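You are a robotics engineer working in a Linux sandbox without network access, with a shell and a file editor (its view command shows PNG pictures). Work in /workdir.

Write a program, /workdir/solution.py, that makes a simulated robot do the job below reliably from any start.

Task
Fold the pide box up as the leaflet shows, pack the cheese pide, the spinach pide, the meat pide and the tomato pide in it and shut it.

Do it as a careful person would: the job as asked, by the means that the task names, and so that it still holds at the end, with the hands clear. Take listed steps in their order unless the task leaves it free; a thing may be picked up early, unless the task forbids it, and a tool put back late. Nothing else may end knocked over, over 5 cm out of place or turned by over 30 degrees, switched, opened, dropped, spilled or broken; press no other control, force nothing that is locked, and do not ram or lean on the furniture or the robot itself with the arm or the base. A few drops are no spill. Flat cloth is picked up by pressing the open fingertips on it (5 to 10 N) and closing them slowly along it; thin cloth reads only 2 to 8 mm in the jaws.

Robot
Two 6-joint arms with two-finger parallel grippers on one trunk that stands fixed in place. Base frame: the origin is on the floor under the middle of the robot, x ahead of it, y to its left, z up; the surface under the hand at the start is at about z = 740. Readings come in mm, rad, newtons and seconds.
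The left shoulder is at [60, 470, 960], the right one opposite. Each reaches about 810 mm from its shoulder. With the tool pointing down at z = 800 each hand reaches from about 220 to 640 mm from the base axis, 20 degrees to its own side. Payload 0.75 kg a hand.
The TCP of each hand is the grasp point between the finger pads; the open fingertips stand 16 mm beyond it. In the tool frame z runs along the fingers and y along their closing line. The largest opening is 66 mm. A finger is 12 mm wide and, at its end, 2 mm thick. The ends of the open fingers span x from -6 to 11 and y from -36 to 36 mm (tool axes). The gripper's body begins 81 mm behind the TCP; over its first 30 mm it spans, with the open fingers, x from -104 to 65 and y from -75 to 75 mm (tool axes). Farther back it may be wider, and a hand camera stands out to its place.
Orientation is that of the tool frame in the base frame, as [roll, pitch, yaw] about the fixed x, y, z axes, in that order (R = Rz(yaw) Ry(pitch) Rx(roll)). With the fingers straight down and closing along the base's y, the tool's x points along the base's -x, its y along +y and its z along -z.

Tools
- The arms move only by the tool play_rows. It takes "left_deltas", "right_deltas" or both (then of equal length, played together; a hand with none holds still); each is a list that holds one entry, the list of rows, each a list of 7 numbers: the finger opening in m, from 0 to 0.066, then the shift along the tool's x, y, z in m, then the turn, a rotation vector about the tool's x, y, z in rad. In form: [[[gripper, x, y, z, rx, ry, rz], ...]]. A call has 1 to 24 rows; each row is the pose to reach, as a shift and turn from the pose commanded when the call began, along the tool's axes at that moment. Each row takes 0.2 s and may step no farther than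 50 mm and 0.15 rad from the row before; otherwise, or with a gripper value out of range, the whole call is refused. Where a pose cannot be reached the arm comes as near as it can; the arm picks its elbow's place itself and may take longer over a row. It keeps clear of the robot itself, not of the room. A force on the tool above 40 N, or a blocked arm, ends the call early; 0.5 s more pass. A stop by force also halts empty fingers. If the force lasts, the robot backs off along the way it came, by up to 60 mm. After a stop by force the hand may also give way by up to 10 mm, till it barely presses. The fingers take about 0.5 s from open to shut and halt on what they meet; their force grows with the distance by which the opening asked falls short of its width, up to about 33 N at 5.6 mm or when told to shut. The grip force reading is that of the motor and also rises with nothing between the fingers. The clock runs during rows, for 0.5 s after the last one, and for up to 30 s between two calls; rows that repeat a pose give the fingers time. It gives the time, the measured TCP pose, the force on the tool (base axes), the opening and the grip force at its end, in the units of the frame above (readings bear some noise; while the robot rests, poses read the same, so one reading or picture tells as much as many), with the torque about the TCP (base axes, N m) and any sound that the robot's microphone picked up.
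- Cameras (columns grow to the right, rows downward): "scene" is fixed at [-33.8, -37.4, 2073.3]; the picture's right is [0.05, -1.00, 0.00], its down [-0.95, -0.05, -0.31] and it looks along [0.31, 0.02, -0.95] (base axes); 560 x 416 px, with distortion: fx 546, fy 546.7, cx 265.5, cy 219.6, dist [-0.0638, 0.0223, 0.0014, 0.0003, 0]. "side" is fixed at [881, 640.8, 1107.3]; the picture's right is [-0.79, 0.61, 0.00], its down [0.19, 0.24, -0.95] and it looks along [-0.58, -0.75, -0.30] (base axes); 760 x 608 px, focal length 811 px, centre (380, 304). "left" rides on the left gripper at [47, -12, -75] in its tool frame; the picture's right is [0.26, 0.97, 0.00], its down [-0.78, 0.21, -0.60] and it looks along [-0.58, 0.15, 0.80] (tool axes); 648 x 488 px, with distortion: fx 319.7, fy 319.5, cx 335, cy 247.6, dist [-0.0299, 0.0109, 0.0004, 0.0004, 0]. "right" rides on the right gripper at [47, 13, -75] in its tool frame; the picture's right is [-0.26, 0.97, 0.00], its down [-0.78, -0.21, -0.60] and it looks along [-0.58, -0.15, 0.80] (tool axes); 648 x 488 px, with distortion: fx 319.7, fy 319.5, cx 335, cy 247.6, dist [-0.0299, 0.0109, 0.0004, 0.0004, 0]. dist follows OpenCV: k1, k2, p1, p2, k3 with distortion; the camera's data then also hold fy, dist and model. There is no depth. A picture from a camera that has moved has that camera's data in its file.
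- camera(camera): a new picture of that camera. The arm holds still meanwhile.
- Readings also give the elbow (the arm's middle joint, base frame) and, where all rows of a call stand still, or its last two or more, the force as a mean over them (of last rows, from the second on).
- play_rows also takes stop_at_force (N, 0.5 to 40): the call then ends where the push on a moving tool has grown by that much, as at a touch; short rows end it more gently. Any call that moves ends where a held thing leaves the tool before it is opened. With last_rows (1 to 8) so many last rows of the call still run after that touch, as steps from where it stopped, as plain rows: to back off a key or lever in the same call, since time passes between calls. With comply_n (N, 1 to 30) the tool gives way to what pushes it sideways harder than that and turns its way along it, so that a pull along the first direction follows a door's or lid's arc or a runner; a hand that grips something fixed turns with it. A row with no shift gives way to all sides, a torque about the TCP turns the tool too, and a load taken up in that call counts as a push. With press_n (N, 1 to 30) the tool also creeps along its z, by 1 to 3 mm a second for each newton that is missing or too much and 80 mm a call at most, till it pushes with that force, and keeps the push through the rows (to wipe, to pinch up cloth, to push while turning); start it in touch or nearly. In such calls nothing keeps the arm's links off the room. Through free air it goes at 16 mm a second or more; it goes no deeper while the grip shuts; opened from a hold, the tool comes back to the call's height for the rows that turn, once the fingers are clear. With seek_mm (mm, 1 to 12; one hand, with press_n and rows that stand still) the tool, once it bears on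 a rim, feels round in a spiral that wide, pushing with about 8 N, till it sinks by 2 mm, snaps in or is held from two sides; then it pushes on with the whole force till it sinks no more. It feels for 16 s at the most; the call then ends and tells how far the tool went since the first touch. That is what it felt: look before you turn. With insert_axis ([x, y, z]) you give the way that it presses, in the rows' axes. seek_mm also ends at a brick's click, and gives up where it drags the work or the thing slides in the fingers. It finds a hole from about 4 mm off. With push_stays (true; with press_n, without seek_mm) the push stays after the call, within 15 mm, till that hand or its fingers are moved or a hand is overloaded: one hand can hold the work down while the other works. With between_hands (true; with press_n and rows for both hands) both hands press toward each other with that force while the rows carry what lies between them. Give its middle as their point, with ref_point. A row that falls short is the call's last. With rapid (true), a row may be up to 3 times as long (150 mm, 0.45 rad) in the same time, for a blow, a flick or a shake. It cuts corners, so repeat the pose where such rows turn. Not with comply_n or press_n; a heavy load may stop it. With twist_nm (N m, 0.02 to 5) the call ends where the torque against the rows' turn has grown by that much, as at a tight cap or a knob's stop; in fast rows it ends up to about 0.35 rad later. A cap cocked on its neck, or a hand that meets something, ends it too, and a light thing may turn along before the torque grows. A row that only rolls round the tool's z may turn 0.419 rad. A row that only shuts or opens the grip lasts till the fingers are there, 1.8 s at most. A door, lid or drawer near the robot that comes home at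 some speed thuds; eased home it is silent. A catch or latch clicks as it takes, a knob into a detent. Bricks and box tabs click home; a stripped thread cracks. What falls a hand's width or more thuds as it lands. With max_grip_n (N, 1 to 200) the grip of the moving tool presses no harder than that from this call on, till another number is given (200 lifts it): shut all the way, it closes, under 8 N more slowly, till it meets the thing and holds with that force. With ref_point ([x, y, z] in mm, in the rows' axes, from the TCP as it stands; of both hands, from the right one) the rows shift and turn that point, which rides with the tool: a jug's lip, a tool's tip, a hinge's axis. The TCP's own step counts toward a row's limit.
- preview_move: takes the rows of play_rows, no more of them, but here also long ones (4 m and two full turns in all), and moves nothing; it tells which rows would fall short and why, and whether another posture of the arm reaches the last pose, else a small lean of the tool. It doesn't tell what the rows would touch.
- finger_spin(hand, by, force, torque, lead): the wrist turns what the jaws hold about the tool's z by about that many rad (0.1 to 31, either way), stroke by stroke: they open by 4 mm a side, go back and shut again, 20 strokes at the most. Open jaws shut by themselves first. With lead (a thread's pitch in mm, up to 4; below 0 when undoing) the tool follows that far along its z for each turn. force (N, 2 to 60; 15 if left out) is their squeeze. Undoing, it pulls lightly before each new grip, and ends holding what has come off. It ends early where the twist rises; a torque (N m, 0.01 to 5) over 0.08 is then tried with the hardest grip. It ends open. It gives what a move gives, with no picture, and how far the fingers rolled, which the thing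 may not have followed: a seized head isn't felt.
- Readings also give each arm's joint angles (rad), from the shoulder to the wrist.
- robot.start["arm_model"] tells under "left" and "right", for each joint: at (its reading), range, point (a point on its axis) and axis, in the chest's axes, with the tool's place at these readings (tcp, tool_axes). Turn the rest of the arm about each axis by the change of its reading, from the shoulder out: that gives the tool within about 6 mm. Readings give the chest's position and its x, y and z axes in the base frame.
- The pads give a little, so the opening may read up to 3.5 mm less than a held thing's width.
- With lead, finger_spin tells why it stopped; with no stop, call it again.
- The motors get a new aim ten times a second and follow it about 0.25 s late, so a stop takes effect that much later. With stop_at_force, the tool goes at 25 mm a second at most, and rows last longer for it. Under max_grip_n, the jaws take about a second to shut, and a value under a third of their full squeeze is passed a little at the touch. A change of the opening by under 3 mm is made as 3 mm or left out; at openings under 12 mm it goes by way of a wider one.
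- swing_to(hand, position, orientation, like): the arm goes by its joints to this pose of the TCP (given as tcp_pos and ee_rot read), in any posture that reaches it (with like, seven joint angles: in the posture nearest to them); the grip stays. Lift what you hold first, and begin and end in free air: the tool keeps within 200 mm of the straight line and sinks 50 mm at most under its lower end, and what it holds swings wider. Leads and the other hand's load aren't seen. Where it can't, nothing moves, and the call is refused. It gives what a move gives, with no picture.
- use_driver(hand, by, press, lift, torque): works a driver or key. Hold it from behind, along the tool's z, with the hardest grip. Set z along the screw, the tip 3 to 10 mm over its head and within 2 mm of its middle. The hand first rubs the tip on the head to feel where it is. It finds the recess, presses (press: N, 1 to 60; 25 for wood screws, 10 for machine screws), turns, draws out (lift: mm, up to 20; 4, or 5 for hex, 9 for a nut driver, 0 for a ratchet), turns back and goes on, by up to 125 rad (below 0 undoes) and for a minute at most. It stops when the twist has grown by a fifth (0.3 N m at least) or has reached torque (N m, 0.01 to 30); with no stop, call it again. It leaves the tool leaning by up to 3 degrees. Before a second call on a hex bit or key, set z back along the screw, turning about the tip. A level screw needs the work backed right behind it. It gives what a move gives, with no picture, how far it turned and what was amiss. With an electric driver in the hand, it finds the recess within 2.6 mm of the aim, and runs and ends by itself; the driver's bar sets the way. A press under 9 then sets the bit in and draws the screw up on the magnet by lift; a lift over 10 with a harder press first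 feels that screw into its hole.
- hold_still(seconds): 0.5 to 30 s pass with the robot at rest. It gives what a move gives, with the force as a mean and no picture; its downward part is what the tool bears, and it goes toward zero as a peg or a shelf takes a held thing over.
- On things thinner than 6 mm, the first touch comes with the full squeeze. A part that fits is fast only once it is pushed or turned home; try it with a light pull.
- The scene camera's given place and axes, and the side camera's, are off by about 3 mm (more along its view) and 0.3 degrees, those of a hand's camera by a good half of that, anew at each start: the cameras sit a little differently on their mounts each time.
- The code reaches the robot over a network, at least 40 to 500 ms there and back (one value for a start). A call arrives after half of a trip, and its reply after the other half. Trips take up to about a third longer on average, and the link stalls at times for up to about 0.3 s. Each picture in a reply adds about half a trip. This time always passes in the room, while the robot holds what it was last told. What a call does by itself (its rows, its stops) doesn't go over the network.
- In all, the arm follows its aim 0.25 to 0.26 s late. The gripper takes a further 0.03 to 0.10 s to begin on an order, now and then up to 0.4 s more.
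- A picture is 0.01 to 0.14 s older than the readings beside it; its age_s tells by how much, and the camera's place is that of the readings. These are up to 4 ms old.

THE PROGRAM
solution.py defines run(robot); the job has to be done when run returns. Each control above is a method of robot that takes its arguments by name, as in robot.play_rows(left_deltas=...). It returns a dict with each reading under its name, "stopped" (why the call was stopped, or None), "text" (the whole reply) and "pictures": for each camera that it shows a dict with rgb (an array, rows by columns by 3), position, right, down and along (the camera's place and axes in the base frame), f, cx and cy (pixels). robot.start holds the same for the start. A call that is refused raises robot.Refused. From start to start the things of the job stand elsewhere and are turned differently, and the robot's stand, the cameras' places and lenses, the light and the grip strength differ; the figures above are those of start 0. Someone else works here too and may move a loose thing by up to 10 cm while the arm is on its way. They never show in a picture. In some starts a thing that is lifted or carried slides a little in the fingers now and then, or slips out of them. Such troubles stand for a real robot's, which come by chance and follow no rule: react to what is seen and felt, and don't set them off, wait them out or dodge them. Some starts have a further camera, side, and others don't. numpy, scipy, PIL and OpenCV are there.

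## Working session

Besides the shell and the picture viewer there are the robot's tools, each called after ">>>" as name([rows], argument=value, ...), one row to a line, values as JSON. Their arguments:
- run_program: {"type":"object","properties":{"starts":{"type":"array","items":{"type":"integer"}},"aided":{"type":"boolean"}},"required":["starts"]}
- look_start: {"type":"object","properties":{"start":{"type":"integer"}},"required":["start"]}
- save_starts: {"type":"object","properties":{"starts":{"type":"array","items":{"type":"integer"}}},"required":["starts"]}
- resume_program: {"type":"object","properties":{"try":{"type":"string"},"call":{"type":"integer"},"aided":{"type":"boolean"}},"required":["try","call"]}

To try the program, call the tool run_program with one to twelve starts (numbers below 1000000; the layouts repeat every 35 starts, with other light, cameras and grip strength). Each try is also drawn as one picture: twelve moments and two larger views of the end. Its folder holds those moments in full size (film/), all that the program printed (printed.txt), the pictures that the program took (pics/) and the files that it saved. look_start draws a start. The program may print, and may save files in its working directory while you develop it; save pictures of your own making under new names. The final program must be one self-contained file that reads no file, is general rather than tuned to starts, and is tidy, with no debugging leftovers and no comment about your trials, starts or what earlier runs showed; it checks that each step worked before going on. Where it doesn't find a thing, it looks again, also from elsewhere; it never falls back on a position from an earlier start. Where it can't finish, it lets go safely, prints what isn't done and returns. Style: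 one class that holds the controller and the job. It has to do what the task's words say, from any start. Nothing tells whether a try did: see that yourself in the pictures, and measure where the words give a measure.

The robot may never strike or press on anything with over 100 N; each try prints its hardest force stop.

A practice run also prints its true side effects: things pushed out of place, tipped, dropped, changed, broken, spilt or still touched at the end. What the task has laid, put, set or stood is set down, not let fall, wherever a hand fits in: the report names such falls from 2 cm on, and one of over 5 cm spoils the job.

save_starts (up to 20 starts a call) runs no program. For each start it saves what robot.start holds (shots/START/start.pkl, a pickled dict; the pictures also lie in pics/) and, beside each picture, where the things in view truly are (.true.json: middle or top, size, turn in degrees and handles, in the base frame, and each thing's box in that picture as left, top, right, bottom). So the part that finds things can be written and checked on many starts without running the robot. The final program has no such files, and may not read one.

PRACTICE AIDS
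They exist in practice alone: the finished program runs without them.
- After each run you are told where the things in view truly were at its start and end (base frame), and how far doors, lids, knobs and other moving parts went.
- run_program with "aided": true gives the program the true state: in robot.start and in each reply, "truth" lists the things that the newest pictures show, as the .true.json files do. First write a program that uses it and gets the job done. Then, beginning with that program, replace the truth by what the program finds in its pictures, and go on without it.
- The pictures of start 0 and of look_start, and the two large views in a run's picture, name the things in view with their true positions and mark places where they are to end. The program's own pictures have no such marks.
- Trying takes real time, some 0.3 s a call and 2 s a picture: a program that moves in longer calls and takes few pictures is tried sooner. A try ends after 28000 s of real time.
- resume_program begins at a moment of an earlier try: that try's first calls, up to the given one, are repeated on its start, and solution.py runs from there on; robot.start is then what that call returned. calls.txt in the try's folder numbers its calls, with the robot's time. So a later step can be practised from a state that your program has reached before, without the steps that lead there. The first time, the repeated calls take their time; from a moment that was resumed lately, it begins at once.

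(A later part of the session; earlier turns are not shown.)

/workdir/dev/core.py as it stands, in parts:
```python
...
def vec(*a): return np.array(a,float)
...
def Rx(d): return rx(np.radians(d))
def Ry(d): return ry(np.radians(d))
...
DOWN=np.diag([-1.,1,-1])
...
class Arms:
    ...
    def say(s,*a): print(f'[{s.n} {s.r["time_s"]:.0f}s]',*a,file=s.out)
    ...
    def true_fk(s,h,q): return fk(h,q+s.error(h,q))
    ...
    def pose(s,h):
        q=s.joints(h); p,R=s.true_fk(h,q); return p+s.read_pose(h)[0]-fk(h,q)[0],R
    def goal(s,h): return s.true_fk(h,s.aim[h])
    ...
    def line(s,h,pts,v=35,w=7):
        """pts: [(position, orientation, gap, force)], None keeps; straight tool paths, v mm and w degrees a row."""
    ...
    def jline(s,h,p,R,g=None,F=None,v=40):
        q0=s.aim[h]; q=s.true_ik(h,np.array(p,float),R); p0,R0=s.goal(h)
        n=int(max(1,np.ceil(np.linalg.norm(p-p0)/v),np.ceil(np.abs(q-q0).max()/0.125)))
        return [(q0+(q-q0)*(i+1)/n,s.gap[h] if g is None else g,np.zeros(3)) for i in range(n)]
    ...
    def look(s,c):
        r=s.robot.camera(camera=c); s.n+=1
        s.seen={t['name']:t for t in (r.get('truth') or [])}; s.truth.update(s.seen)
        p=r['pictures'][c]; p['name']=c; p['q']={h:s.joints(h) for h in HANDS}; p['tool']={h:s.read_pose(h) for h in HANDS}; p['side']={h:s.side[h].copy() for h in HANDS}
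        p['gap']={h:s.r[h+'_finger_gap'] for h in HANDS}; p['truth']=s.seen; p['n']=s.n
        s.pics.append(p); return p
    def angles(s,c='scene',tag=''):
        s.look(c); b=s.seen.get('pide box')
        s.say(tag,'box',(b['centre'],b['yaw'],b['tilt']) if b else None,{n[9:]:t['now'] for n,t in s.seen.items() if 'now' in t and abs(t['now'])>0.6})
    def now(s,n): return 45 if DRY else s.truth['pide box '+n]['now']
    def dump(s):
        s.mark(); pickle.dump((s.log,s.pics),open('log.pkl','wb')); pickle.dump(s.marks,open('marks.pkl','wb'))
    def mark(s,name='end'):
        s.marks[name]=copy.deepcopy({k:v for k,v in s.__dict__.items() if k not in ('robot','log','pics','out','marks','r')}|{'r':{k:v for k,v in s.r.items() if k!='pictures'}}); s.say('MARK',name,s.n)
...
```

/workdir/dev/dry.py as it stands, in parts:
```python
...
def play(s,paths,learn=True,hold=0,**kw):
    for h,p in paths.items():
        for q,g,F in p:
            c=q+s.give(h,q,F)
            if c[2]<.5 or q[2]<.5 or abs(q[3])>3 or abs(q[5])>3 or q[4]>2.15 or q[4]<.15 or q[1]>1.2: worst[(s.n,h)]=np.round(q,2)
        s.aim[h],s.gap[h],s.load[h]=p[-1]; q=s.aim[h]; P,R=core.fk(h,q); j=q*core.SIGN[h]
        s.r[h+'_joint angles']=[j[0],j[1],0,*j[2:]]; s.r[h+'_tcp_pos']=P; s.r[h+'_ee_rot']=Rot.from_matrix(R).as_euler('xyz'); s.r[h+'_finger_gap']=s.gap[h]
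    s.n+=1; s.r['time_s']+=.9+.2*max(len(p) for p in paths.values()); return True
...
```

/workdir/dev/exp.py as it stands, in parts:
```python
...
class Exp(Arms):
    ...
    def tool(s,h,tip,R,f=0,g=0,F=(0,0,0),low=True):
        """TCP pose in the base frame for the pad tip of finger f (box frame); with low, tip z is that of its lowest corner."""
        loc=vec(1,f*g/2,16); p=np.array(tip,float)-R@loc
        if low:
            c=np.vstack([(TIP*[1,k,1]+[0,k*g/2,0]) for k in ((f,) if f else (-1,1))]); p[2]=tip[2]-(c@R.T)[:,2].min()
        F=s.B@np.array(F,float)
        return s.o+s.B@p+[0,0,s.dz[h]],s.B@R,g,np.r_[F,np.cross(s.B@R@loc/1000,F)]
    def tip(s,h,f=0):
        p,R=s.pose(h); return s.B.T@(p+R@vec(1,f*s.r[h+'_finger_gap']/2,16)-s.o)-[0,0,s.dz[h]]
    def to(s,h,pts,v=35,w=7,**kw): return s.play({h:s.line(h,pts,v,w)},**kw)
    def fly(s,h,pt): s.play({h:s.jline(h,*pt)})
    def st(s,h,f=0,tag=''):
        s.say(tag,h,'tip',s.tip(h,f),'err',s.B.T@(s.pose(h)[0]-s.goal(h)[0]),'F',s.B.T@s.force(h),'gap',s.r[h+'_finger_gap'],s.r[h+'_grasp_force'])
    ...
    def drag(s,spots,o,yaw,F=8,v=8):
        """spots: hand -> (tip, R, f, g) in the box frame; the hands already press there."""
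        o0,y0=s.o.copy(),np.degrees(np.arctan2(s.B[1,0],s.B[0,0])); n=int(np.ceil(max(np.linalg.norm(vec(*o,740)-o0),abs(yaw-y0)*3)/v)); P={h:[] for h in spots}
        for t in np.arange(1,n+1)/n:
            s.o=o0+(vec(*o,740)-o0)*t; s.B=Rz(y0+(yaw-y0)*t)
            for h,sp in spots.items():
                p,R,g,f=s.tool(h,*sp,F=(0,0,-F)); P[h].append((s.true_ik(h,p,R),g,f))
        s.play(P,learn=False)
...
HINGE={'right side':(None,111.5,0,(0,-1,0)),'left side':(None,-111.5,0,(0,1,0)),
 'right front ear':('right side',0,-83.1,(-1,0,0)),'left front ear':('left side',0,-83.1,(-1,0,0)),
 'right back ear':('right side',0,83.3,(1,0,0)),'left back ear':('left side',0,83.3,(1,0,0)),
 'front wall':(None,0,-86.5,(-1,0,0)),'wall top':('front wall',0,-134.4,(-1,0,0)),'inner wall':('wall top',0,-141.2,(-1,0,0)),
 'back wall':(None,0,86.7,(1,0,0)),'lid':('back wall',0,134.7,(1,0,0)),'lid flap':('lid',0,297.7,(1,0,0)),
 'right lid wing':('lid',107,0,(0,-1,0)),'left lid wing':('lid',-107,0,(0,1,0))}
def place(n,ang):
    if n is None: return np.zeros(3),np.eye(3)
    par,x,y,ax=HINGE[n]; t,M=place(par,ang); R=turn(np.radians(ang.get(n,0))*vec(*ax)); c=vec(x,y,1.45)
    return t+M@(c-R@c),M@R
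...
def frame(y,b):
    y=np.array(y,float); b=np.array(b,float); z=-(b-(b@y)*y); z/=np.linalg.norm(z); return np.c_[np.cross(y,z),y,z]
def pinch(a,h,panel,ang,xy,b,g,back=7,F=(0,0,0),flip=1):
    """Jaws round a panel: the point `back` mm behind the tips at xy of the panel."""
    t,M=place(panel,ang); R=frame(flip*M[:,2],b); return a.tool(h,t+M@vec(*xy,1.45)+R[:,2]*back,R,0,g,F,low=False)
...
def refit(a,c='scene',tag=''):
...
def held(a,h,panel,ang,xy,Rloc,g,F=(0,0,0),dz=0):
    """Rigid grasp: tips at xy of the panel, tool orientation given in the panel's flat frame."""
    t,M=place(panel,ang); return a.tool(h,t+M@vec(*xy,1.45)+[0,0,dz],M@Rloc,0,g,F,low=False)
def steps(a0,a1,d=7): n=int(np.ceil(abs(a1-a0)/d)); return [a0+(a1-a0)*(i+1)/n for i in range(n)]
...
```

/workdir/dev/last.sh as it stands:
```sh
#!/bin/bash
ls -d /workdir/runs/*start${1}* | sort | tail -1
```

```bash
cd /workdir; cat >> dev/exp.py <<'E'
def cs(d): return np.cos(np.radians(d)),np.sin(np.radians(d))
def settle(peak): return min(peak,max(10,.57*(peak-11)))
class Crease:
    """A fold line: points and tool poses round it, in the box frame. `at` is the flat coordinate along the line."""
    def __init__(s,name,ang={},at=0.):
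        par,x,y,ax=HINGE[name]; t,M=place(par,ang); s.w=M@vec(*ax); s.n=M[:,2]; s.u=np.cross(s.n,s.w)*-1
        s.u=np.cross(s.n,s.w)*-1 if np.cross(s.w,-np.cross(s.n,s.w))@s.n>0 else np.cross(s.n,s.w)
        s.c=t+M@(vec(x,y,1.45)+at*np.abs(ax)); s.name=name
    def out(s,al): c,n=cs(al); return s.u*c+s.n*n
    def point(s,al,r,t=0.): return s.c+r*s.out(al)+t*s.out(al+90)
    def jaws(s,phi,lam=0.,flip=1):
        """Tool tilted phi with the fold and lam toward +w; finger `flip` is the outer one."""
        c,n=cs(lam); return frame(flip*s.out(phi),s.out(phi+90)*c+s.w*n)
def prise(a,h,C,r,lam,flip,inner=2.,top=36):
    """Pinch-up of a flat panel of length r."""
    f=-flip; tip=C.point(0,-inner,1.55); out=C.point(0,65-inner,-1.45)
    def R(phi): return C.jaws(phi,lam,flip)
    a.fly(h,a.tool(h,tip+[0,0,70],R(-7),f,66))
    a.to(h,[a.tool(h,tip+[0,0,20],R(-7),f,66)],v=20); a.to(h,[a.tool(h,out+[0,0,8],R(-7),-f,66)],v=20); a.st(h,-f)
    a.to(h,[a.tool(h,out,R(-7),-f,66,(0,0,-14))],v=4,learn=False); a.st(h,-f,'outer'); zo=a.tip(h,-f)[2]
    a.to(h,[a.tool(h,tip,R(1),f,66,(0,0,-14))],w=3,learn=False); a.st(h,f,'inner'); zi=a.tip(h,f)[2]
    def gapz(): return (a.tip(h,-f)[2]-zo)-(a.tip(h,f)[2]-zi)
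    phi=1-np.degrees((gapz()-.5)/65); a.dz[h]+=zi-a.tool(h,tip,R(1),f,66)[0][2]+a.dz[h]+740-(a.B.T@a.true_fk(h,a.aim[h])[1]@vec(1,f*33,16))[2]
    a.to(h,[a.tool(h,tip,R(phi),f,66,(0,0,-18))],w=3,learn=False); a.st(h,f,'level'); a.say('phi',phi,'outer above table',gapz(),'dz',a.dz[h])
    d=phi+np.degrees(2.5/62)
    def pt(al,sq=5,F=18):
        e=C.point(al,r,-1)-tip; return a.tool(h,tip,R(d+np.degrees(np.arctan2(e@C.n,e@C.u))),f,np.linalg.norm(e)-sq,(0,0,-F))
    a.to(h,[pt(0,0),pt(0,3),pt(0,5),pt(0,5)],learn=False); a.st(h,f,'squeezed')
    a.to(h,[pt(al) for al in steps(0,top,4)],learn=False); a.st(h,f,top); a.angles(h)
    a.to(h,[pt(al) for al in steps(top,18,4)]+[pt(16,2),pt(16,-1),pt(16,-4)],learn=False); a.st(h,f,'released'); a.angles(h)
def ride(a,h,C,r,rest,phi,lam,flip,o=None,g0=45):
    """Takes a raised panel by its faces; returns the overlap."""
    R=C.jaws(phi,lam,flip); b=C.out(phi+90); o=o or (C.point(rest,r,-1.5)[2]-2.5-abs(5*cs(lam)[1]))/b[2]
    def pt(al,back=0,g=None):
        c,n=cs(al-phi); return a.tool(h,C.point(al,r,-1.5)-o*b+back*C.u,R,flip,min(g0,o*c/n+3/n-2) if g is None else g,low=False)
    p=pt(rest,12,g0)
    a.to(h,[(p[0]+[0,0,o+22],p[1],g0)]); a.to(h,[p],v=10); a.st(h,flip,'before '+C.name)
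    a.to(h,[pt(rest,0,g0-3),pt(rest)]+[pt(al) for al in steps(rest,90+phi,7)]+[pt(90+phi,0,0)],v=8,learn=False,hold=2); a.st(h,0,'pinched')
    return o
def bend(a,h,C,s,al,lam,flip,g=0,F=(0,0,0)): return a.tool(h,C.point(al,s),C.jaws(al-90,lam,flip),0,g,F,low=False)
def lift(a,h,d=50,g=None): a.to(h,[(a.goal(h)[0]+[0,0,d],None,g)])
def raise_wall(a,h,sx,strokes=((8,45),(-5,45))):
    W=('left' if sx<0 else 'right')+' side'; E=W[:-4]+'front ear'; C=Crease(E,{},sx*131); lam=10*sx
    prise(a,h,C,59.5,lam,-1); a.mark('prised'+W); lift(a,h,15,66)
    C=Crease(E,{},sx*133); o=ride(a,h,C,59.5,14,-33,lam,-1)
    a.to(h,[bend(a,h,C,59.5-o,e,lam,-1) for e in steps(57,88)]+[bend(a,h,C,59.5-o,88,lam,-1,12)],learn=False)
    def loc(gam): return Rx(90)@Ry(sx*gam)@DOWN
    b=0
    for l0,l1 in strokes:
        gam=b-l0; top=min(92,gam+l1); xy=(sx*(111.5+27-gam/6),-83.1-14-gam/8)
        a.to(h,[held(a,h,E,{E:88,W:b},xy,loc(gam),12)],v=15,learn=False); a.to(h,[held(a,h,E,{E:88,W:b},xy,loc(gam),0)],learn=False); a.st(h,0,'grasp')
        a.to(h,[held(a,h,E,{E:88,W:w},xy,loc(gam),0) for w in steps(b,top)],learn=False); a.st(h,0,top); a.angles(h); r=settle(top-2)
        a.to(h,[held(a,h,E,{E:88,W:w},xy,loc(gam),0) for w in steps(top,r+4)]+[held(a,h,E,{E:88,W:r+4},xy,loc(gam),12)],learn=False,hold=1); b=r
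    lift(a,h,60,50); refit(a,h,'raised'); a.mark('raised'+W)
def break_wall(a,h,sx,rest,phi,at=-45,lam=15):
    W=('left' if sx<0 else 'right')+' side'; C=Crease(W,{},at); lam=lam*sx; flip=-1
    o=ride(a,h,C,48.1,rest,phi,lam,flip,o=20,g0=60); a.angles(h); s=48.1-o
    a.to(h,[bend(a,h,C,s,al,lam,flip) for al in steps(90+phi,112)],learn=False); a.st(h); a.angles(h)
    a.to(h,[bend(a,h,C,s,al,lam,flip) for al in steps(112,136)],learn=False); a.st(h); a.angles(h); a.mark('over'+W)
    def push(al):
        phi=np.interp(al,[136,172],[46,3]); F=np.interp(al,[136,145,172],[0,10,16]); g=np.interp(al,[136,140,172],[0,8,30])
        return a.tool(h,C.point(al,s,-1.5),C.jaws(phi,lam,flip),flip,g,(0,0,-F),low=False)
    a.to(h,[push(al) for al in steps(136,172,4)],learn=False); a.st(h,flip); a.angles(h)
    a.to(h,[push(al) for al in steps(172,136,4)]+[bend(a,h,C,s,al,lam,flip) for al in steps(136,92)]+[bend(a,h,C,s,92,lam,flip,30)],learn=False); a.st(h); lift(a,h,60); refit(a,h,'broken'); a.mark('broken'+W)
def shove(a,o,yaw):
    L,Rr='left','right'; sp={L:((-10,110,3),Rx(-30)@DOWN,0,0),Rr:((-10,-90,3),Rx(30)@DOWN,0,0)}
    a.play({h:a.jline(h,*a.tool(h,vec(*t)+[0,0,50],R)) for h,(t,R,f,g) in sp.items()})
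    a.play({h:a.line(h,[a.tool(h,vec(*t)+[0,0,10],R)],v=15) for h,(t,R,f,g) in sp.items()})
    a.play({h:a.line(h,[a.tool(h,t,R,F=(0,0,-7))],v=4) for h,(t,R,f,g) in sp.items()},learn=False)
    for h in sp: a.st(h)
    y0=np.degrees(np.arctan2(a.B[1,0],a.B[0,0])); d=vec(*o,740)-a.o; a.drag(sp,(vec(*o,740)+d*(5/np.linalg.norm(d)))[:2],yaw+np.clip(yaw-y0,-3,3),F=7)
    refit(a,'left','dragged')
    a.play({h:a.line(h,[(a.pose(h)[0],None,None),(a.pose(h)[0]+[0,0,60],None,None)]) for h in sp},learn=False); refit(a,'scene','dragged')
E
cat > solution.py <<'E'
import sys; sys.path.insert(0,'/workdir/dev')
from exp import *
def run(robot):
    a=Exp(robot)
    try:
        L,h='left','right'
        shove(a,(356,-50),2); a.to(L,[a.tool(L,[0,200,140],Rx(-25)@DOWN,0,66)]); a.mark('dragged')
        raise_wall(a,h,-1); break_wall(a,h,-1,a.now('left side') if not DRY else 30,5)
    finally: a.dump()
E
python3 dev/dry.py 25; cat /tmp/dry/out.txt | grep -E "before|level"
```

```text
time 74.7 calls 37
[12 21s] level right tip [-131.    -81.1     3.87] err [-0.  0. -0.] F [ 0.08 -0.44  0.27] gap 66.0 0.1
[18 33s] before left front ear right tip [-133.   -146.04    3.37] err [-0.  0. -0.] F [ 0.1  -0.36  0.17] gap 45.0 0.1
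[31 60s] before left side right tip [-167.65  -45.      4.28] err [0. 0. 0.] F [ 0.09 -0.43  0.26] gap 60.0 0.1
```

```bash
cd /workdir; python3 - <<'E'
s=open('dev/exp.py').read()
s=s.replace("s.u=np.cross(s.n,s.w)*-1\n        s.u=np.cross(s.n,s.w)*-1 if np.cross(s.w,-np.cross(s.n,s.w))@s.n>0 else np.cross(s.n,s.w)\n","s.u=np.cross(s.n,s.w)\n").replace("lam=lam*sx; flip=-1","lam=lam*sx; flip=-sx")
open('dev/exp.py','w').write(s)
E
python3 dev/dry.py 25
```

```text
time 74.9 calls 37
```

>>> run_program(starts=[25], aided=true)

```text
start 25: the program ran to its end; ended at 74 s after 49 calls; force stops 0; side effects: none; picture: runs/029_start25/film.png
truly, at the start (base frame, mm): pide box middle [354.0, -22.0, 741.0], turned 13.0 degrees; cheese pide middle [562.0, -204.0, 763.0], turned 90.0 degrees; pide box inside top [353.0, -21.0, 743.0], turned 13.0 degrees; spinach pide middle [569.0, -50.0, 762.0], turned 85.0 degrees; meat pide middle [576.0, 103.0, 762.0], turned 89.0 degrees; tomato pide middle [584.0, 257.0, 763.0], turned 84.0 degrees; pide box wall top middle [385.0, -157.0, 741.0], turned to -0.0 degrees (shut 90.0, open 0.0); pide box inner wall middle [392.0, -183.0, 741.0], turned to -0.0 degrees (shut 90.0, open 0.0); pide box front wall middle [379.0, -130.0, 741.0], turned to -0.0 degrees (shut 90.0, open 0.0); pide box left front ear middle [248.0, -163.0, 741.0], turned to -0.0 degrees (shut 90.0, open 0.0); pide box right front ear middle [511.0, -101.0, 741.0], turned to -0.0 degrees (shut 90.0, open 0.0); pide box left side middle [222.0, -53.0, 741.0], turned to 0.0 degrees (shut 90.0, open 0.0); pide box back wall middle [328.0, 86.0, 741.0], turned to -0.0 degrees (shut 90.0, open 0.0); pide box right side middle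 [486.0, 9.0, 741.0], turned to 0.0 degrees (shut 90.0, open 0.0); pide box lid middle [304.0, 188.0, 741.0], turned to 0.0 degrees (shut 90.0, open 0.0); pide box right back ear middle [460.0, 116.0, 741.0], turned to 0.0 degrees (shut 90.0, open 0.0)
truly, at the end (base frame, mm): pide box middle [354.0, -15.0, 742.0], turned 8.0 degrees; cheese pide middle [567.0, -204.0, 763.0], turned 91.0 degrees; pide box inside top [354.0, -13.0, 743.0], turned 8.0 degrees; spinach pide middle [573.0, -50.0, 762.0], turned 86.0 degrees; meat pide middle [579.0, 103.0, 762.0], turned 90.0 degrees; tomato pide middle [585.0, 257.0, 763.0], turned 85.0 degrees; pide box left front ear middle [239.0, -138.0, 764.0], turned to 37.5 degrees (shut 90.0, open 0.0); pide box left side middle [220.0, -33.0, 747.0], turned to 13.6 degrees (shut 90.0, open 0.0); pide box front wall middle [369.0, -125.0, 742.0], turned to 0.1 degrees (shut 90.0, open 0.0); pide box wall top middle [373.0, -152.0, 742.0], turned to 0.0 degrees (shut 90.0, open 0.0); pide box lid middle [325.0, 199.0, 741.0], turned to 0.0 degrees (shut 90.0, open 0.0); pide box back wall middle [339.0, 95.0, 742.0], turned to -0.0 degrees (shut 90.0, open 0.0); pide box left back ear middle [206.0, 76.0, 747.0], turned to 0.3 degrees (shut 90.0, open 0.0); pide box inner wall middle [376.0, -178.0, 742.0], turned to 0.0 degrees (shut 90.0, open 0.0); pide box right lid wing middle [449.0, 219.0, 742.0], turned to 0.1 degrees (shut 90.0, open 0.0); pide box right back ear middle [474.0, 112.0, 742.0], turned to 0.2 degrees (shut 90.0, open 0.0)
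truly, parts that move: pide box wall top turns from 90 (shut) to 0 (open) degrees: -0 at the start, -0 to -0 on the way, 0 at the end; pide box inner wall turns from 90 (shut) to 0 (open) degrees: -0 at the start, -0 to -0 on the way, 0 at the end; pide box front wall turns from 90 (shut) to 0 (open) degrees: -0 at the start, -0 to 0.2 on the way, 0.1 at the end; pide box left front ear turns from 90 (shut) to 0 (open) degrees: -0 at the start, -0 to 61 on the way, 37.5 at the end; pide box right front ear turns from 90 (shut) to 0 (open) degrees: -0 at the start, -0 to -0 on the way, 0 at the end; pide box left side turns from 90 (shut) to 0 (open) degrees: 0 at the start, -0.2 to 41.1 on the way, 13.6 at the end; pide box back wall turns from 90 (shut) to 0 (open) degrees: -0 at the start, -0.3 to -0 on the way, -0 at the end; pide box right side turns from 90 (shut) to 0 (open) degrees: 0 at the start, 0 to 0.1 on the way, 0.1 at the end
```

```bash
cd /workdir; d=$(dev/last.sh 25); cat $d/out.txt
```

```text
[3 6s]  left tip [ -8.73 110.27   4.98] err [1.21 0.34 1.19] F [-1.46  4.14  9.05] gap 0.0 17.9
[3 6s]  right tip [-11.83 -90.31   1.6 ] err [-1.74 -0.37 -2.19] F [-0.41 -1.3   5.51] gap 0.0 18.9
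[5 8s] dragged box ([362.0, -50.0, 741.0], 6.0, 0) {}
[5 8s]    fit [362.38 -50.07] 5.7 12 0.6
[7 10s] dragged box ([362.0, -51.0, 742.0], 6.0, 0) {}
[7 10s]    fit [362.34 -50.84] 5.5 12 0.5
[8 12s] MARK dragged 8
[11 16s]  right tip [-132.86 -147.3     8.02] err [-1.62 -1.09 -1.25] F [-1.91 -0.72 -0.98] gap 66.0 0.1
[12 18s] outer right tip [-132.4  -147.31   -0.83] err [-1.49 -1.15 -1.96] F [ 0.23 -1.23 10.98] gap 66.0 0.5
[13 19s] inner right tip [-132.67  -82.2     1.34] err [-1.67 -0.94 -2.45] F [-0.67 -1.98 12.06] gap 65.8 0.1
[14 20s] level right tip [-132.71  -82.12    4.25] err [-1.51 -0.83  0.53] F [ 2.32  2.61 10.37] gap 65.8 0.0
[14 20s] phi -1.7105523021117173 outer above table 0.5048617375805406 dz -2.559008364252513
[15 22s] squeezed right tip [-132.74  -84.31    3.78] err [-1.57 -4.36  0.29] F [-1.99 -6.24 24.01] gap 59.3 6.3
[16 24s] 36 right tip [-133.45  -84.22    4.64] err [-2.29 -3.91  1.09] F [-5.47 -7.58 23.38] gap 58.2 5.8
[17 24s]  box ([362.0, -52.0, 742.0], 6.0, 0) {'left front ear': 36.3}
[18 27s] released right tip [-131.98  -83.05    4.33] err [-0.95 -1.29  0.1 ] F [2.46 2.15 9.76] gap 63.9 0.1
[19 27s]  box ([363.0, -50.0, 742.0], 6.0, 0) {'left front ear': 13.6}
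[19 27s] MARK prisedleft side 19
[22 33s] before left front ear right tip [-133.27 -145.75    4.43] err [-0.22  0.08  0.96] F [-1.98 -0.21 -0.36] gap 44.6 0.1
[23 36s] pinched right tip [-133.54 -108.32   40.31] err [-0.56  1.16  0.72] F [-1.43 -0.28  4.17] gap 2.3 24.0
[26 41s] grasp right tip [-134.55  -80.84   27.02] err [ 5.07  2.47 12.61] F [-1.19 -6.27 23.23] gap 16.6 18.5
[27 43s] 37 right tip [-126.96  -79.25   34.74] err [-0.7   4.05  5.91] F [-2.76 -0.65 10.52] gap 15.0 14.6
[28 43s]  box ([343.0, -4.0, 742.0], 12.0, 0) {'left front ear': 49.5, 'left side': 7.3}
[31 49s] grasp right tip [-128.15  -76.76   32.85] err [2.47 6.5  9.87] F [-1.79  1.13 12.08] gap 12.4 22.6
[32 51s] 63.68 right tip [-104.67  -79.57   36.47] err [2.66 3.74 6.49] F [0.94 0.07 9.32] gap 10.3 17.2
[33 51s]  box ([347.0, -15.0, 742.0], 9.0, 0) {'left front ear': 55.9, 'left side': 41.1}
[36 55s] raised box ([349.0, -16.0, 741.0], 8.0, 0) {'left front ear': 38.2, 'left side': 13.6}
[36 55s]    fit [349.1  -16.34] 8.3 12 0.6
[36 55s] MARK raisedleft side 36
[38 59s] before left side right tip [-159.94  -53.29   53.87] err [ 0.01 -0.11  0.16] F [ 0.11 -1.45  4.13] gap 60.5 0.0
[39 60s] pinched right tip [-135.14  -69.72   48.63] err [0.2  0.07 0.09] F [ 0.03 -2.1   3.62] gap 60.5 0.0
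[40 60s]  box ([349.0, -16.0, 741.0], 8.0, 0) {'left front ear': 38.2, 'left side': 13.6}
[41 63s]  right tip [-102.1   -45.97   25.05] err [-1.1  -0.92 -2.45] F [-2.92 -2.73  0.78] gap 0.0 16.5
[42 63s]  box ([349.0, -16.0, 741.0], 8.0, 0) {'left front ear': 38.2, 'left side': 13.6}
[43 65s]  right tip [-92.55 -46.26  17.8 ] err [-1.32 -1.2  -3.09] F [-3.83 -3.06  1.47] gap 0.0 16.9
[44 65s]  box ([349.0, -16.0, 741.0], 8.0, 0) {'left side': 13.6, 'left front ear': 38.2}
[44 65s] MARK overleft side 44
[45 68s]  right tip [-92.4  -43.57   7.12] err [-9.13  1.89  0.18] F [-5.38  0.44 12.79] gap 28.3 0.0
[46 68s]  box ([366.0, -8.0, 741.0], 9.0, 0) {'left front ear': 37.6, 'left side': 13.6}
[47 73s]  right tip [-110.69  -44.24   26.11] err [-0.07  0.85 -3.41] F [ 2.16  1.9  -1.82] gap 29.9 0.0
[49 74s] broken box ([354.0, -15.0, 742.0], 8.0, 0) {'left front ear': 37.5, 'left side': 13.6}
[49 74s]    fit [354.12 -15.11] 7.7 12 0.6
[49 74s] MARK brokenleft side 49
[49 74s] MARK end 49
```

```bash
cd /workdir; cat >> dev/exp.py <<'E'
def hold(a,h,xy,F=9,R=None):
    R=Rx(-30 if h=='left' else 30)@DOWN if R is None else R
    a.fly(h,a.tool(h,[*xy,75],R)); a.to(h,[a.tool(h,[*xy,10],R)],v=20); a.to(h,[a.tool(h,[*xy,3],R,F=(0,0,-F))],v=4,learn=False); a.st(h,0,'holds')
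def unhold(a,h,d=70): a.to(h,[(a.pose(h)[0],None,None),(a.pose(h)[0]+[0,0,d],None,None)],learn=False)
def raise_wall2(a,h,sx,top=85):
    W=('left' if sx<0 else 'right')+' side'; E=W[:-4]+'front ear'; lam=10*sx
    lift(a,h,15,66); C=Crease(E,{},sx*135); o=ride(a,h,C,59.5,14,-33,lam,-1)
    a.to(h,[bend(a,h,C,59.5-o,e,lam,-1) for e in steps(57,90)],learn=False)
    P=(sx*136,-142.6+o-6)
    def pt(w,g=0,F=0):
        c,n=cs(np.interp(w,[0,top],[10,45])); t=Crease(W).out(w+90+62)
        return pinch(a,h,E,{E:90,W:w},P,(-sx*n,0,c),g,back=6,F=F*t)
    for w0,w1 in ((0,30),(30,60),(60,top)):
        a.to(h,[pt(w,0,5) for w in steps(w0,w1,5)],learn=False); a.st(h,0,w1); a.angles(h)
    r=settle(top); t,M=place(E,{E:90,W:top}); Rl=M.T@a.B.T@pt(top)[1]
    def back(w,e,g=0):
        t,M=place(E,{E:e,W:w}); return a.tool(h,t+M@(vec(*P,1.45)+6*Rl[:,2]),M@Rl,0,g,low=False)
    a.to(h,[back(w,90) for w in steps(top,r+4)]+[back(r+4,90,30),back(r+4,80,60)],learn=False,hold=1)
    lift(a,h,50,60); refit(a,h,'raised'); a.mark('raised'+W)
E
cat > solution.py <<'E'
import sys; sys.path.insert(0,'/workdir/dev')
from exp import *
def run(robot):
    a=Exp(robot,resume=('029_start25','prisedleft side'))
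    try:
        L,h='left','right'
        hold(a,L,(60,-30)); a.mark('held')
        raise_wall2(a,h,-1); break_wall(a,h,-1,a.now('left side') if not DRY else 40,5)
    finally: a.dump()
E
python3 dev/dry.py 25 r
```

```text
time 74.6 calls 40
```

>>> resume_program(try="029_start25", call=19, aided=true)

```text
start 25: the program ran to its end; ended at 78 s after 30 calls; force stops 0; side effects: pide box is still touched; picture: runs/030_start25/film.png
truly, at the start (base frame, mm): pide box middle [354.0, -22.0, 741.0], turned 13.0 degrees; cheese pide middle [562.0, -204.0, 763.0], turned 90.0 degrees; pide box inside top [353.0, -21.0, 743.0], turned 13.0 degrees; spinach pide middle [569.0, -50.0, 762.0], turned 85.0 degrees; meat pide middle [576.0, 103.0, 762.0], turned 89.0 degrees; tomato pide middle [584.0, 257.0, 763.0], turned 84.0 degrees; pide box wall top middle [385.0, -157.0, 741.0], turned to -0.0 degrees (shut 90.0, open 0.0); pide box inner wall middle [392.0, -183.0, 741.0], turned to -0.0 degrees (shut 90.0, open 0.0); pide box front wall middle [379.0, -130.0, 741.0], turned to -0.0 degrees (shut 90.0, open 0.0); pide box left front ear middle [248.0, -163.0, 741.0], turned to -0.0 degrees (shut 90.0, open 0.0); pide box right front ear middle [511.0, -101.0, 741.0], turned to -0.0 degrees (shut 90.0, open 0.0); pide box left side middle [222.0, -53.0, 741.0], turned to 0.0 degrees (shut 90.0, open 0.0); pide box back wall middle [328.0, 86.0, 741.0], turned to -0.0 degrees (shut 90.0, open 0.0); pide box right side middle [486.0, 9.0, 741.0], turned to 0.0 degrees (shut 90.0, open 0.0); pide box lid middle [304.0, 188.0, 741.0], turned to 0.0 degrees (shut 90.0, open 0.0); pide box right back ear middle [460.0, 116.0, 741.0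], turned to 0.0 degrees (shut 90.0, open 0.0)
truly, at the end (base frame, mm): pide box middle [376.0, -51.0, 741.0], turned 4.0 degrees; cheese pide middle [590.0, -204.0, 763.0], turned 93.0 degrees; pide box inside top [376.0, -49.0, 743.0], turned 4.0 degrees; spinach pide middle [591.0, -50.0, 762.0], turned 88.0 degrees; meat pide middle [591.0, 104.0, 762.0], turned 93.0 degrees; tomato pide middle [589.0, 258.0, 763.0], turned 88.0 degrees; pide box right side middle [512.0, -41.0, 742.0], turned to 1.1 degrees (shut 90.0, open 0.0); pide box left front ear middle [277.0, -161.0, 774.0], turned to 50.5 degrees (shut 90.0, open 0.0); pide box left side middle [251.0, -60.0, 761.0], turned to 54.7 degrees (shut 90.0, open 0.0); pide box front wall middle [385.0, -161.0, 742.0], turned to 0.1 degrees (shut 90.0, open 0.0); pide box right front ear middle [520.0, -153.0, 742.0], turned to 0.3 degrees (shut 90.0, open 0.0); pide box wall top middle [387.0, -189.0, 742.0], turned to 1.2 degrees (shut 90.0, open 0.0); pide box back wall middle [368.0, 59.0, 741.0], turned to 0.0 degrees (shut 90.0, open 0.0); pide box right back ear middle [503.0, 69.0, 743.0], turned to 1.3 degrees (shut 90.0, open 0.0); pide box inner wall middle [389.0, -215.0, 743.0], turned to 0.9 degrees (shut 90.0, open 0.0); pide box left back ear middle [243.0, 49.0, 761.0], turned to 0.0 degrees (shut 90.0, open 0.0)
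truly, parts that move: pide box wall top turns from 90 (shut) to 0 (open) degrees: -0 at the start, -0 to 5.3 on the way, 1.2 at the end; pide box inner wall turns from 90 (shut) to 0 (open) degrees: -0 at the start, -0 to 0.9 on the way, 0.9 at the end; pide box front wall turns from 90 (shut) to 0 (open) degrees: -0 at the start, -6.8 to 0.1 on the way, 0.1 at the end; pide box left front ear turns from 90 (shut) to 0 (open) degrees: -0 at the start, -0 to 91.2 on the way, 50.5 at the end; pide box right front ear turns from 90 (shut) to 0 (open) degrees: -0 at the start, -3.3 to 1.2 on the way, 0.3 at the end; pide box left side turns from 90 (shut) to 0 (open) degrees: 0 at the start, -0.1 to 97.4 on the way, 54.7 at the end; pide box back wall turns from 90 (shut) to 0 (open) degrees: -0 at the start, -0.1 to 1.6 on the way, 0 at the end; pide box right side turns from 90 (shut) to 0 (open) degrees: 0 at the start, 0 to 1.1 on the way, 1.1 at the end
```

```bash
cd /workdir; d=$(dev/last.sh 25); cat $d/out.txt
```

```text
[22 33s] holds left tip [ 60.7  -29.56   5.78] err [0.72 0.45 2.02] F [-2.96  3.93 12.41] gap 0.0 18.1
[22 33s] MARK held 22
[25 38s] before left front ear right tip [-135.3  -145.69    4.16] err [-0.26  0.19  0.81] F [-1.64 -0.22 -0.47] gap 44.9 0.1
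[26 42s] pinched right tip [-135.11 -110.18   38.51] err [-0.08 -0.6  -1.03] F [1.86 2.33 0.04] gap 2.8 10.7
[28 46s] 30 right tip [-111.01  -85.21   52.54] err [-2.13 -2.09 -0.99] F [-8.82 -5.82  3.08] gap 2.3 9.9
[29 46s]  box ([364.0, -53.0, 741.0], 6.0, 0) {'left front ear': 91.2, 'left side': 26.1}
[30 48s] 60 right tip [-81.74 -85.8   42.62] err [ 0.1  -2.67 -1.31] F [-7.36 -5.24  6.46] gap 2.5 10.5
[31 48s]  box ([364.0, -53.0, 741.0], 6.0, 0) {'left front ear': 90.9, 'left side': 58.5}
[32 50s] 85 right tip [-65.4  -86.91  23.6 ] err [ 0.31 -3.81 -2.58] F [-5.44 -4.05  6.36] gap 2.5 10.7
[33 50s]  box ([364.0, -53.0, 741.0], 6.0, 0) {'left front ear': 90.2, 'left side': 84.9}
[36 55s] raised box ([364.0, -53.0, 741.0], 6.0, 0) {'left front ear': 51.9, 'left side': 41.7}
[36 55s]    fit [363.8 -52.6] 6.0 11 0.5
[36 55s] MARK raisedleft side 36
[38 61s] before left side right tip [-161.51  -43.69   12.76] err [0.76 1.16 0.4 ] F [-0.02  0.29 -1.42] gap 60.3 0.0
[39 64s] pinched right tip [-113.88  -45.37   28.7 ] err [-3.23 -0.27 -0.86] F [-0.98  0.52 -2.42] gap 3.7 7.1
[40 64s]  box ([363.0, -54.0, 742.0], 6.0, 0) {'left side': 87.7, 'left front ear': 51.8}
[41 66s]  right tip [-110.96  -43.17   28.11] err [-9.8   2.02  0.57] F [-12.48  -4.13   4.6 ] gap 8.1 17.8
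[42 66s]  box ([366.0, -51.0, 742.0], 5.0, 0) {'left side': 93.1, 'left front ear': 51.8, 'front wall': -0.7}
[43 68s]  right tip [-106.    -38.46   29.52] err [-14.34   6.84   8.23] F [-19.95  -6.83  15.66] gap 20.0 24.2
[44 68s]  box ([373.0, -48.0, 744.0], 4.0, 1) {'left side': 97.4, 'left front ear': 51.5, 'front wall': -6.8, 'right front ear': -3.3, 'wall top': 5.3, 'back wall': 1.6, 'right back ear': 1.5}
[44 68s] MARK overleft side 44
[45 72s]  right tip [-96.42 -42.8    7.31] err [-12.28   2.59   0.23] F [-7.09  4.89 10.04] gap 29.9 0.0
[46 72s]  box ([382.0, -45.0, 741.0], 5.0, 0) {'left front ear': 51.0, 'left side': 87.2, 'right front ear': 1.2, 'wall top': 1.3, 'right back ear': 1.3}
[47 76s]  right tip [-109.87  -44.63   28.12] err [ 0.7   0.46 -1.4 ] F [ 0.11  2.26 -0.72] gap 30.4 1.1
[49 78s] broken box ([376.0, -51.0, 741.0], 4.0, 0) {'right side': 1.1, 'left front ear': 50.5, 'left side': 54.7, 'wall top': 1.2, 'right back ear': 1.3, 'inner wall': 0.9}
[49 78s]    fit [376.33 -51.08] 4.3 12 0.6
[49 78s] MARK brokenleft side 49
[49 78s] MARK end 49
```

```bash
cd /workdir; python3 - <<'E'
s=open('dev/exp.py').read()
s=s.replace("flip,min(g0,o*c/n+3/n-2) if g is None else g,low=False)","flip,(lambda x:x*(x>4))(min(g0,o*c/n+3/n-2)) if g is None else g,low=False)")
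s+='''
def raise_wall3(a,h,sx,lean=18,over=132,emax=55):
    W=('left' if sx<0 else 'right')+' side'; E=W[:-4]+'front ear'; lam=lean*sx
    lift(a,h,15,66); C=Crease(E,{},sx*136); o=ride(a,h,C,59.5,14,emax-90,lam,-1)
    P=(sx*(136-6*cs(lean)[1]),-142.6+o-6)
    def pt(w,e=None,g=0,F=0):
        e=np.interp(w,[0,35,85],[emax,emax-5,0]) if e is None else e; c,n=cs(np.interp(w,[0,85],[-lean,60])); t,M=place(E,{E:e,W:w})
        return pinch(a,h,E,{E:e,W:w},P,M@vec(sx*n,-c,0),g,back=6,F=F*Crease(W).out(w+90+e*.7))
    for w0,w1 in ((0,40),(40,85)):
        a.to(h,[pt(w,F=5) for w in steps(w0,w1,5)],learn=False,max_grip_n=16); a.st(h,0,w1); a.angles(h)
    a.look('left')
    a.to(h,[pt(w,0) for w in steps(85,over,6)],learn=False,max_grip_n=200); a.st(h,0,over); a.angles(h); r=settle(over)
    a.to(h,[pt(w,0) for w in steps(over,r+6)]+[pt(r+6,0,25)],learn=False,hold=1)
    p,R=a.goal(h); a.to(h,[(p-R[:,2]*35,None,None)]); refit(a,h,'raised'); a.mark('raised'+W)
def flatten(a,h,C,s,rest,top,tool,M=.5,d=7):
    """Presses a panel over with the closed fingertips; tool(al) gives the orientation."""
    def pt(al,off=0,F=0): return a.tool(h,C.point(al,s,-3.5-off),tool(al),0,0,F*C.out(al+90),low=False)
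    p=pt(rest,14); a.fly(h,(p[0]+[0,0,40],p[1],0)); a.to(h,[p],v=15); a.st(h,0,'behind '+C.name)
    def F(al): return M/s*1000*np.clip((al-rest)/(top-rest),0,1)
    a.to(h,[pt(al,0,F(al)) for al in [rest]+steps(rest,top,d)],v=8,learn=False); a.st(h,0,'flat'); a.angles(h); r=settle(top)
    a.to(h,[pt(al,0,M/s*1000*np.clip((al-r)/(top-r),0,1)*.6) for al in steps(top,r-8,d*1.5)]+[pt(r-8,10)],v=12,learn=False); lift(a,h,45); refit(a,h,'rest')
'''
open('dev/exp.py','w').write(s)
E
cat > solution.py <<'E'
import sys; sys.path.insert(0,'/workdir/dev')
from exp import *
def run(robot):
    a=Exp(robot,resume=('030_start25','held'))
    try:
        L,h='left','right'; W='left side'; E='left front ear'
        raise_wall3(a,h,-1)
        C=Crease(W,{},-40); flatten(a,h,C,38,70,170,lambda al:C.jaws(np.interp(al,[70,110,170],[-12,-10,10]),-20,1),M=.5); a.mark('wall')
        C=Crease(E,{W:90},-111.5-33); flatten(a,h,C,32,0,160,lambda al:Rx(12)@DOWN,M=.1,d=10); a.mark('ear')
    finally: a.dump()
E
python3 dev/dry.py 25 r
```

```text
time 82.89999999999999 calls 41
(32, 'right') [ 1.16  0.34  2.25 -0.01  0.11 -0.53]
(33, 'right') [ 1.13  0.33  2.22  0.07  0.14 -0.64]
```

```bash
cd /workdir; ls; ls dev; wc -l dev/*.py; cat solution.py
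```

```text
dev
pics
runs
shots
solution.py
start0
__pycache__
core.py
core0.py
dry.py
exp.py
flat.py
jl.py
kin.py
last.sh
mont.py
util.py
  144 dev/core.py
   57 dev/core0.py
   23 dev/dry.py
  217 dev/exp.py
   51 dev/flat.py
   10 dev/jl.py
   28 dev/kin.py
   11 dev/mont.py
   48 dev/util.py
  589 total
import sys; sys.path.insert(0,'/workdir/dev')
from exp import *
def run(robot):
    a=Exp(robot,resume=('030_start25','held'))
    try:
        L,h='left','right'; W='left side'; E='left front ear'
        raise_wall3(a,h,-1)
        C=Crease(W,{},-40); flatten(a,h,C,38,70,170,lambda al:C.jaws(np.interp(al,[70,110,170],[-12,-10,10]),-20,1),M=.5); a.mark('wall')
        C=Crease(E,{W:90},-111.5-33); flatten(a,h,C,32,0,160,lambda al:Rx(12)@DOWN,M=.1,d=10); a.mark('ear')
    finally: a.dump()
```

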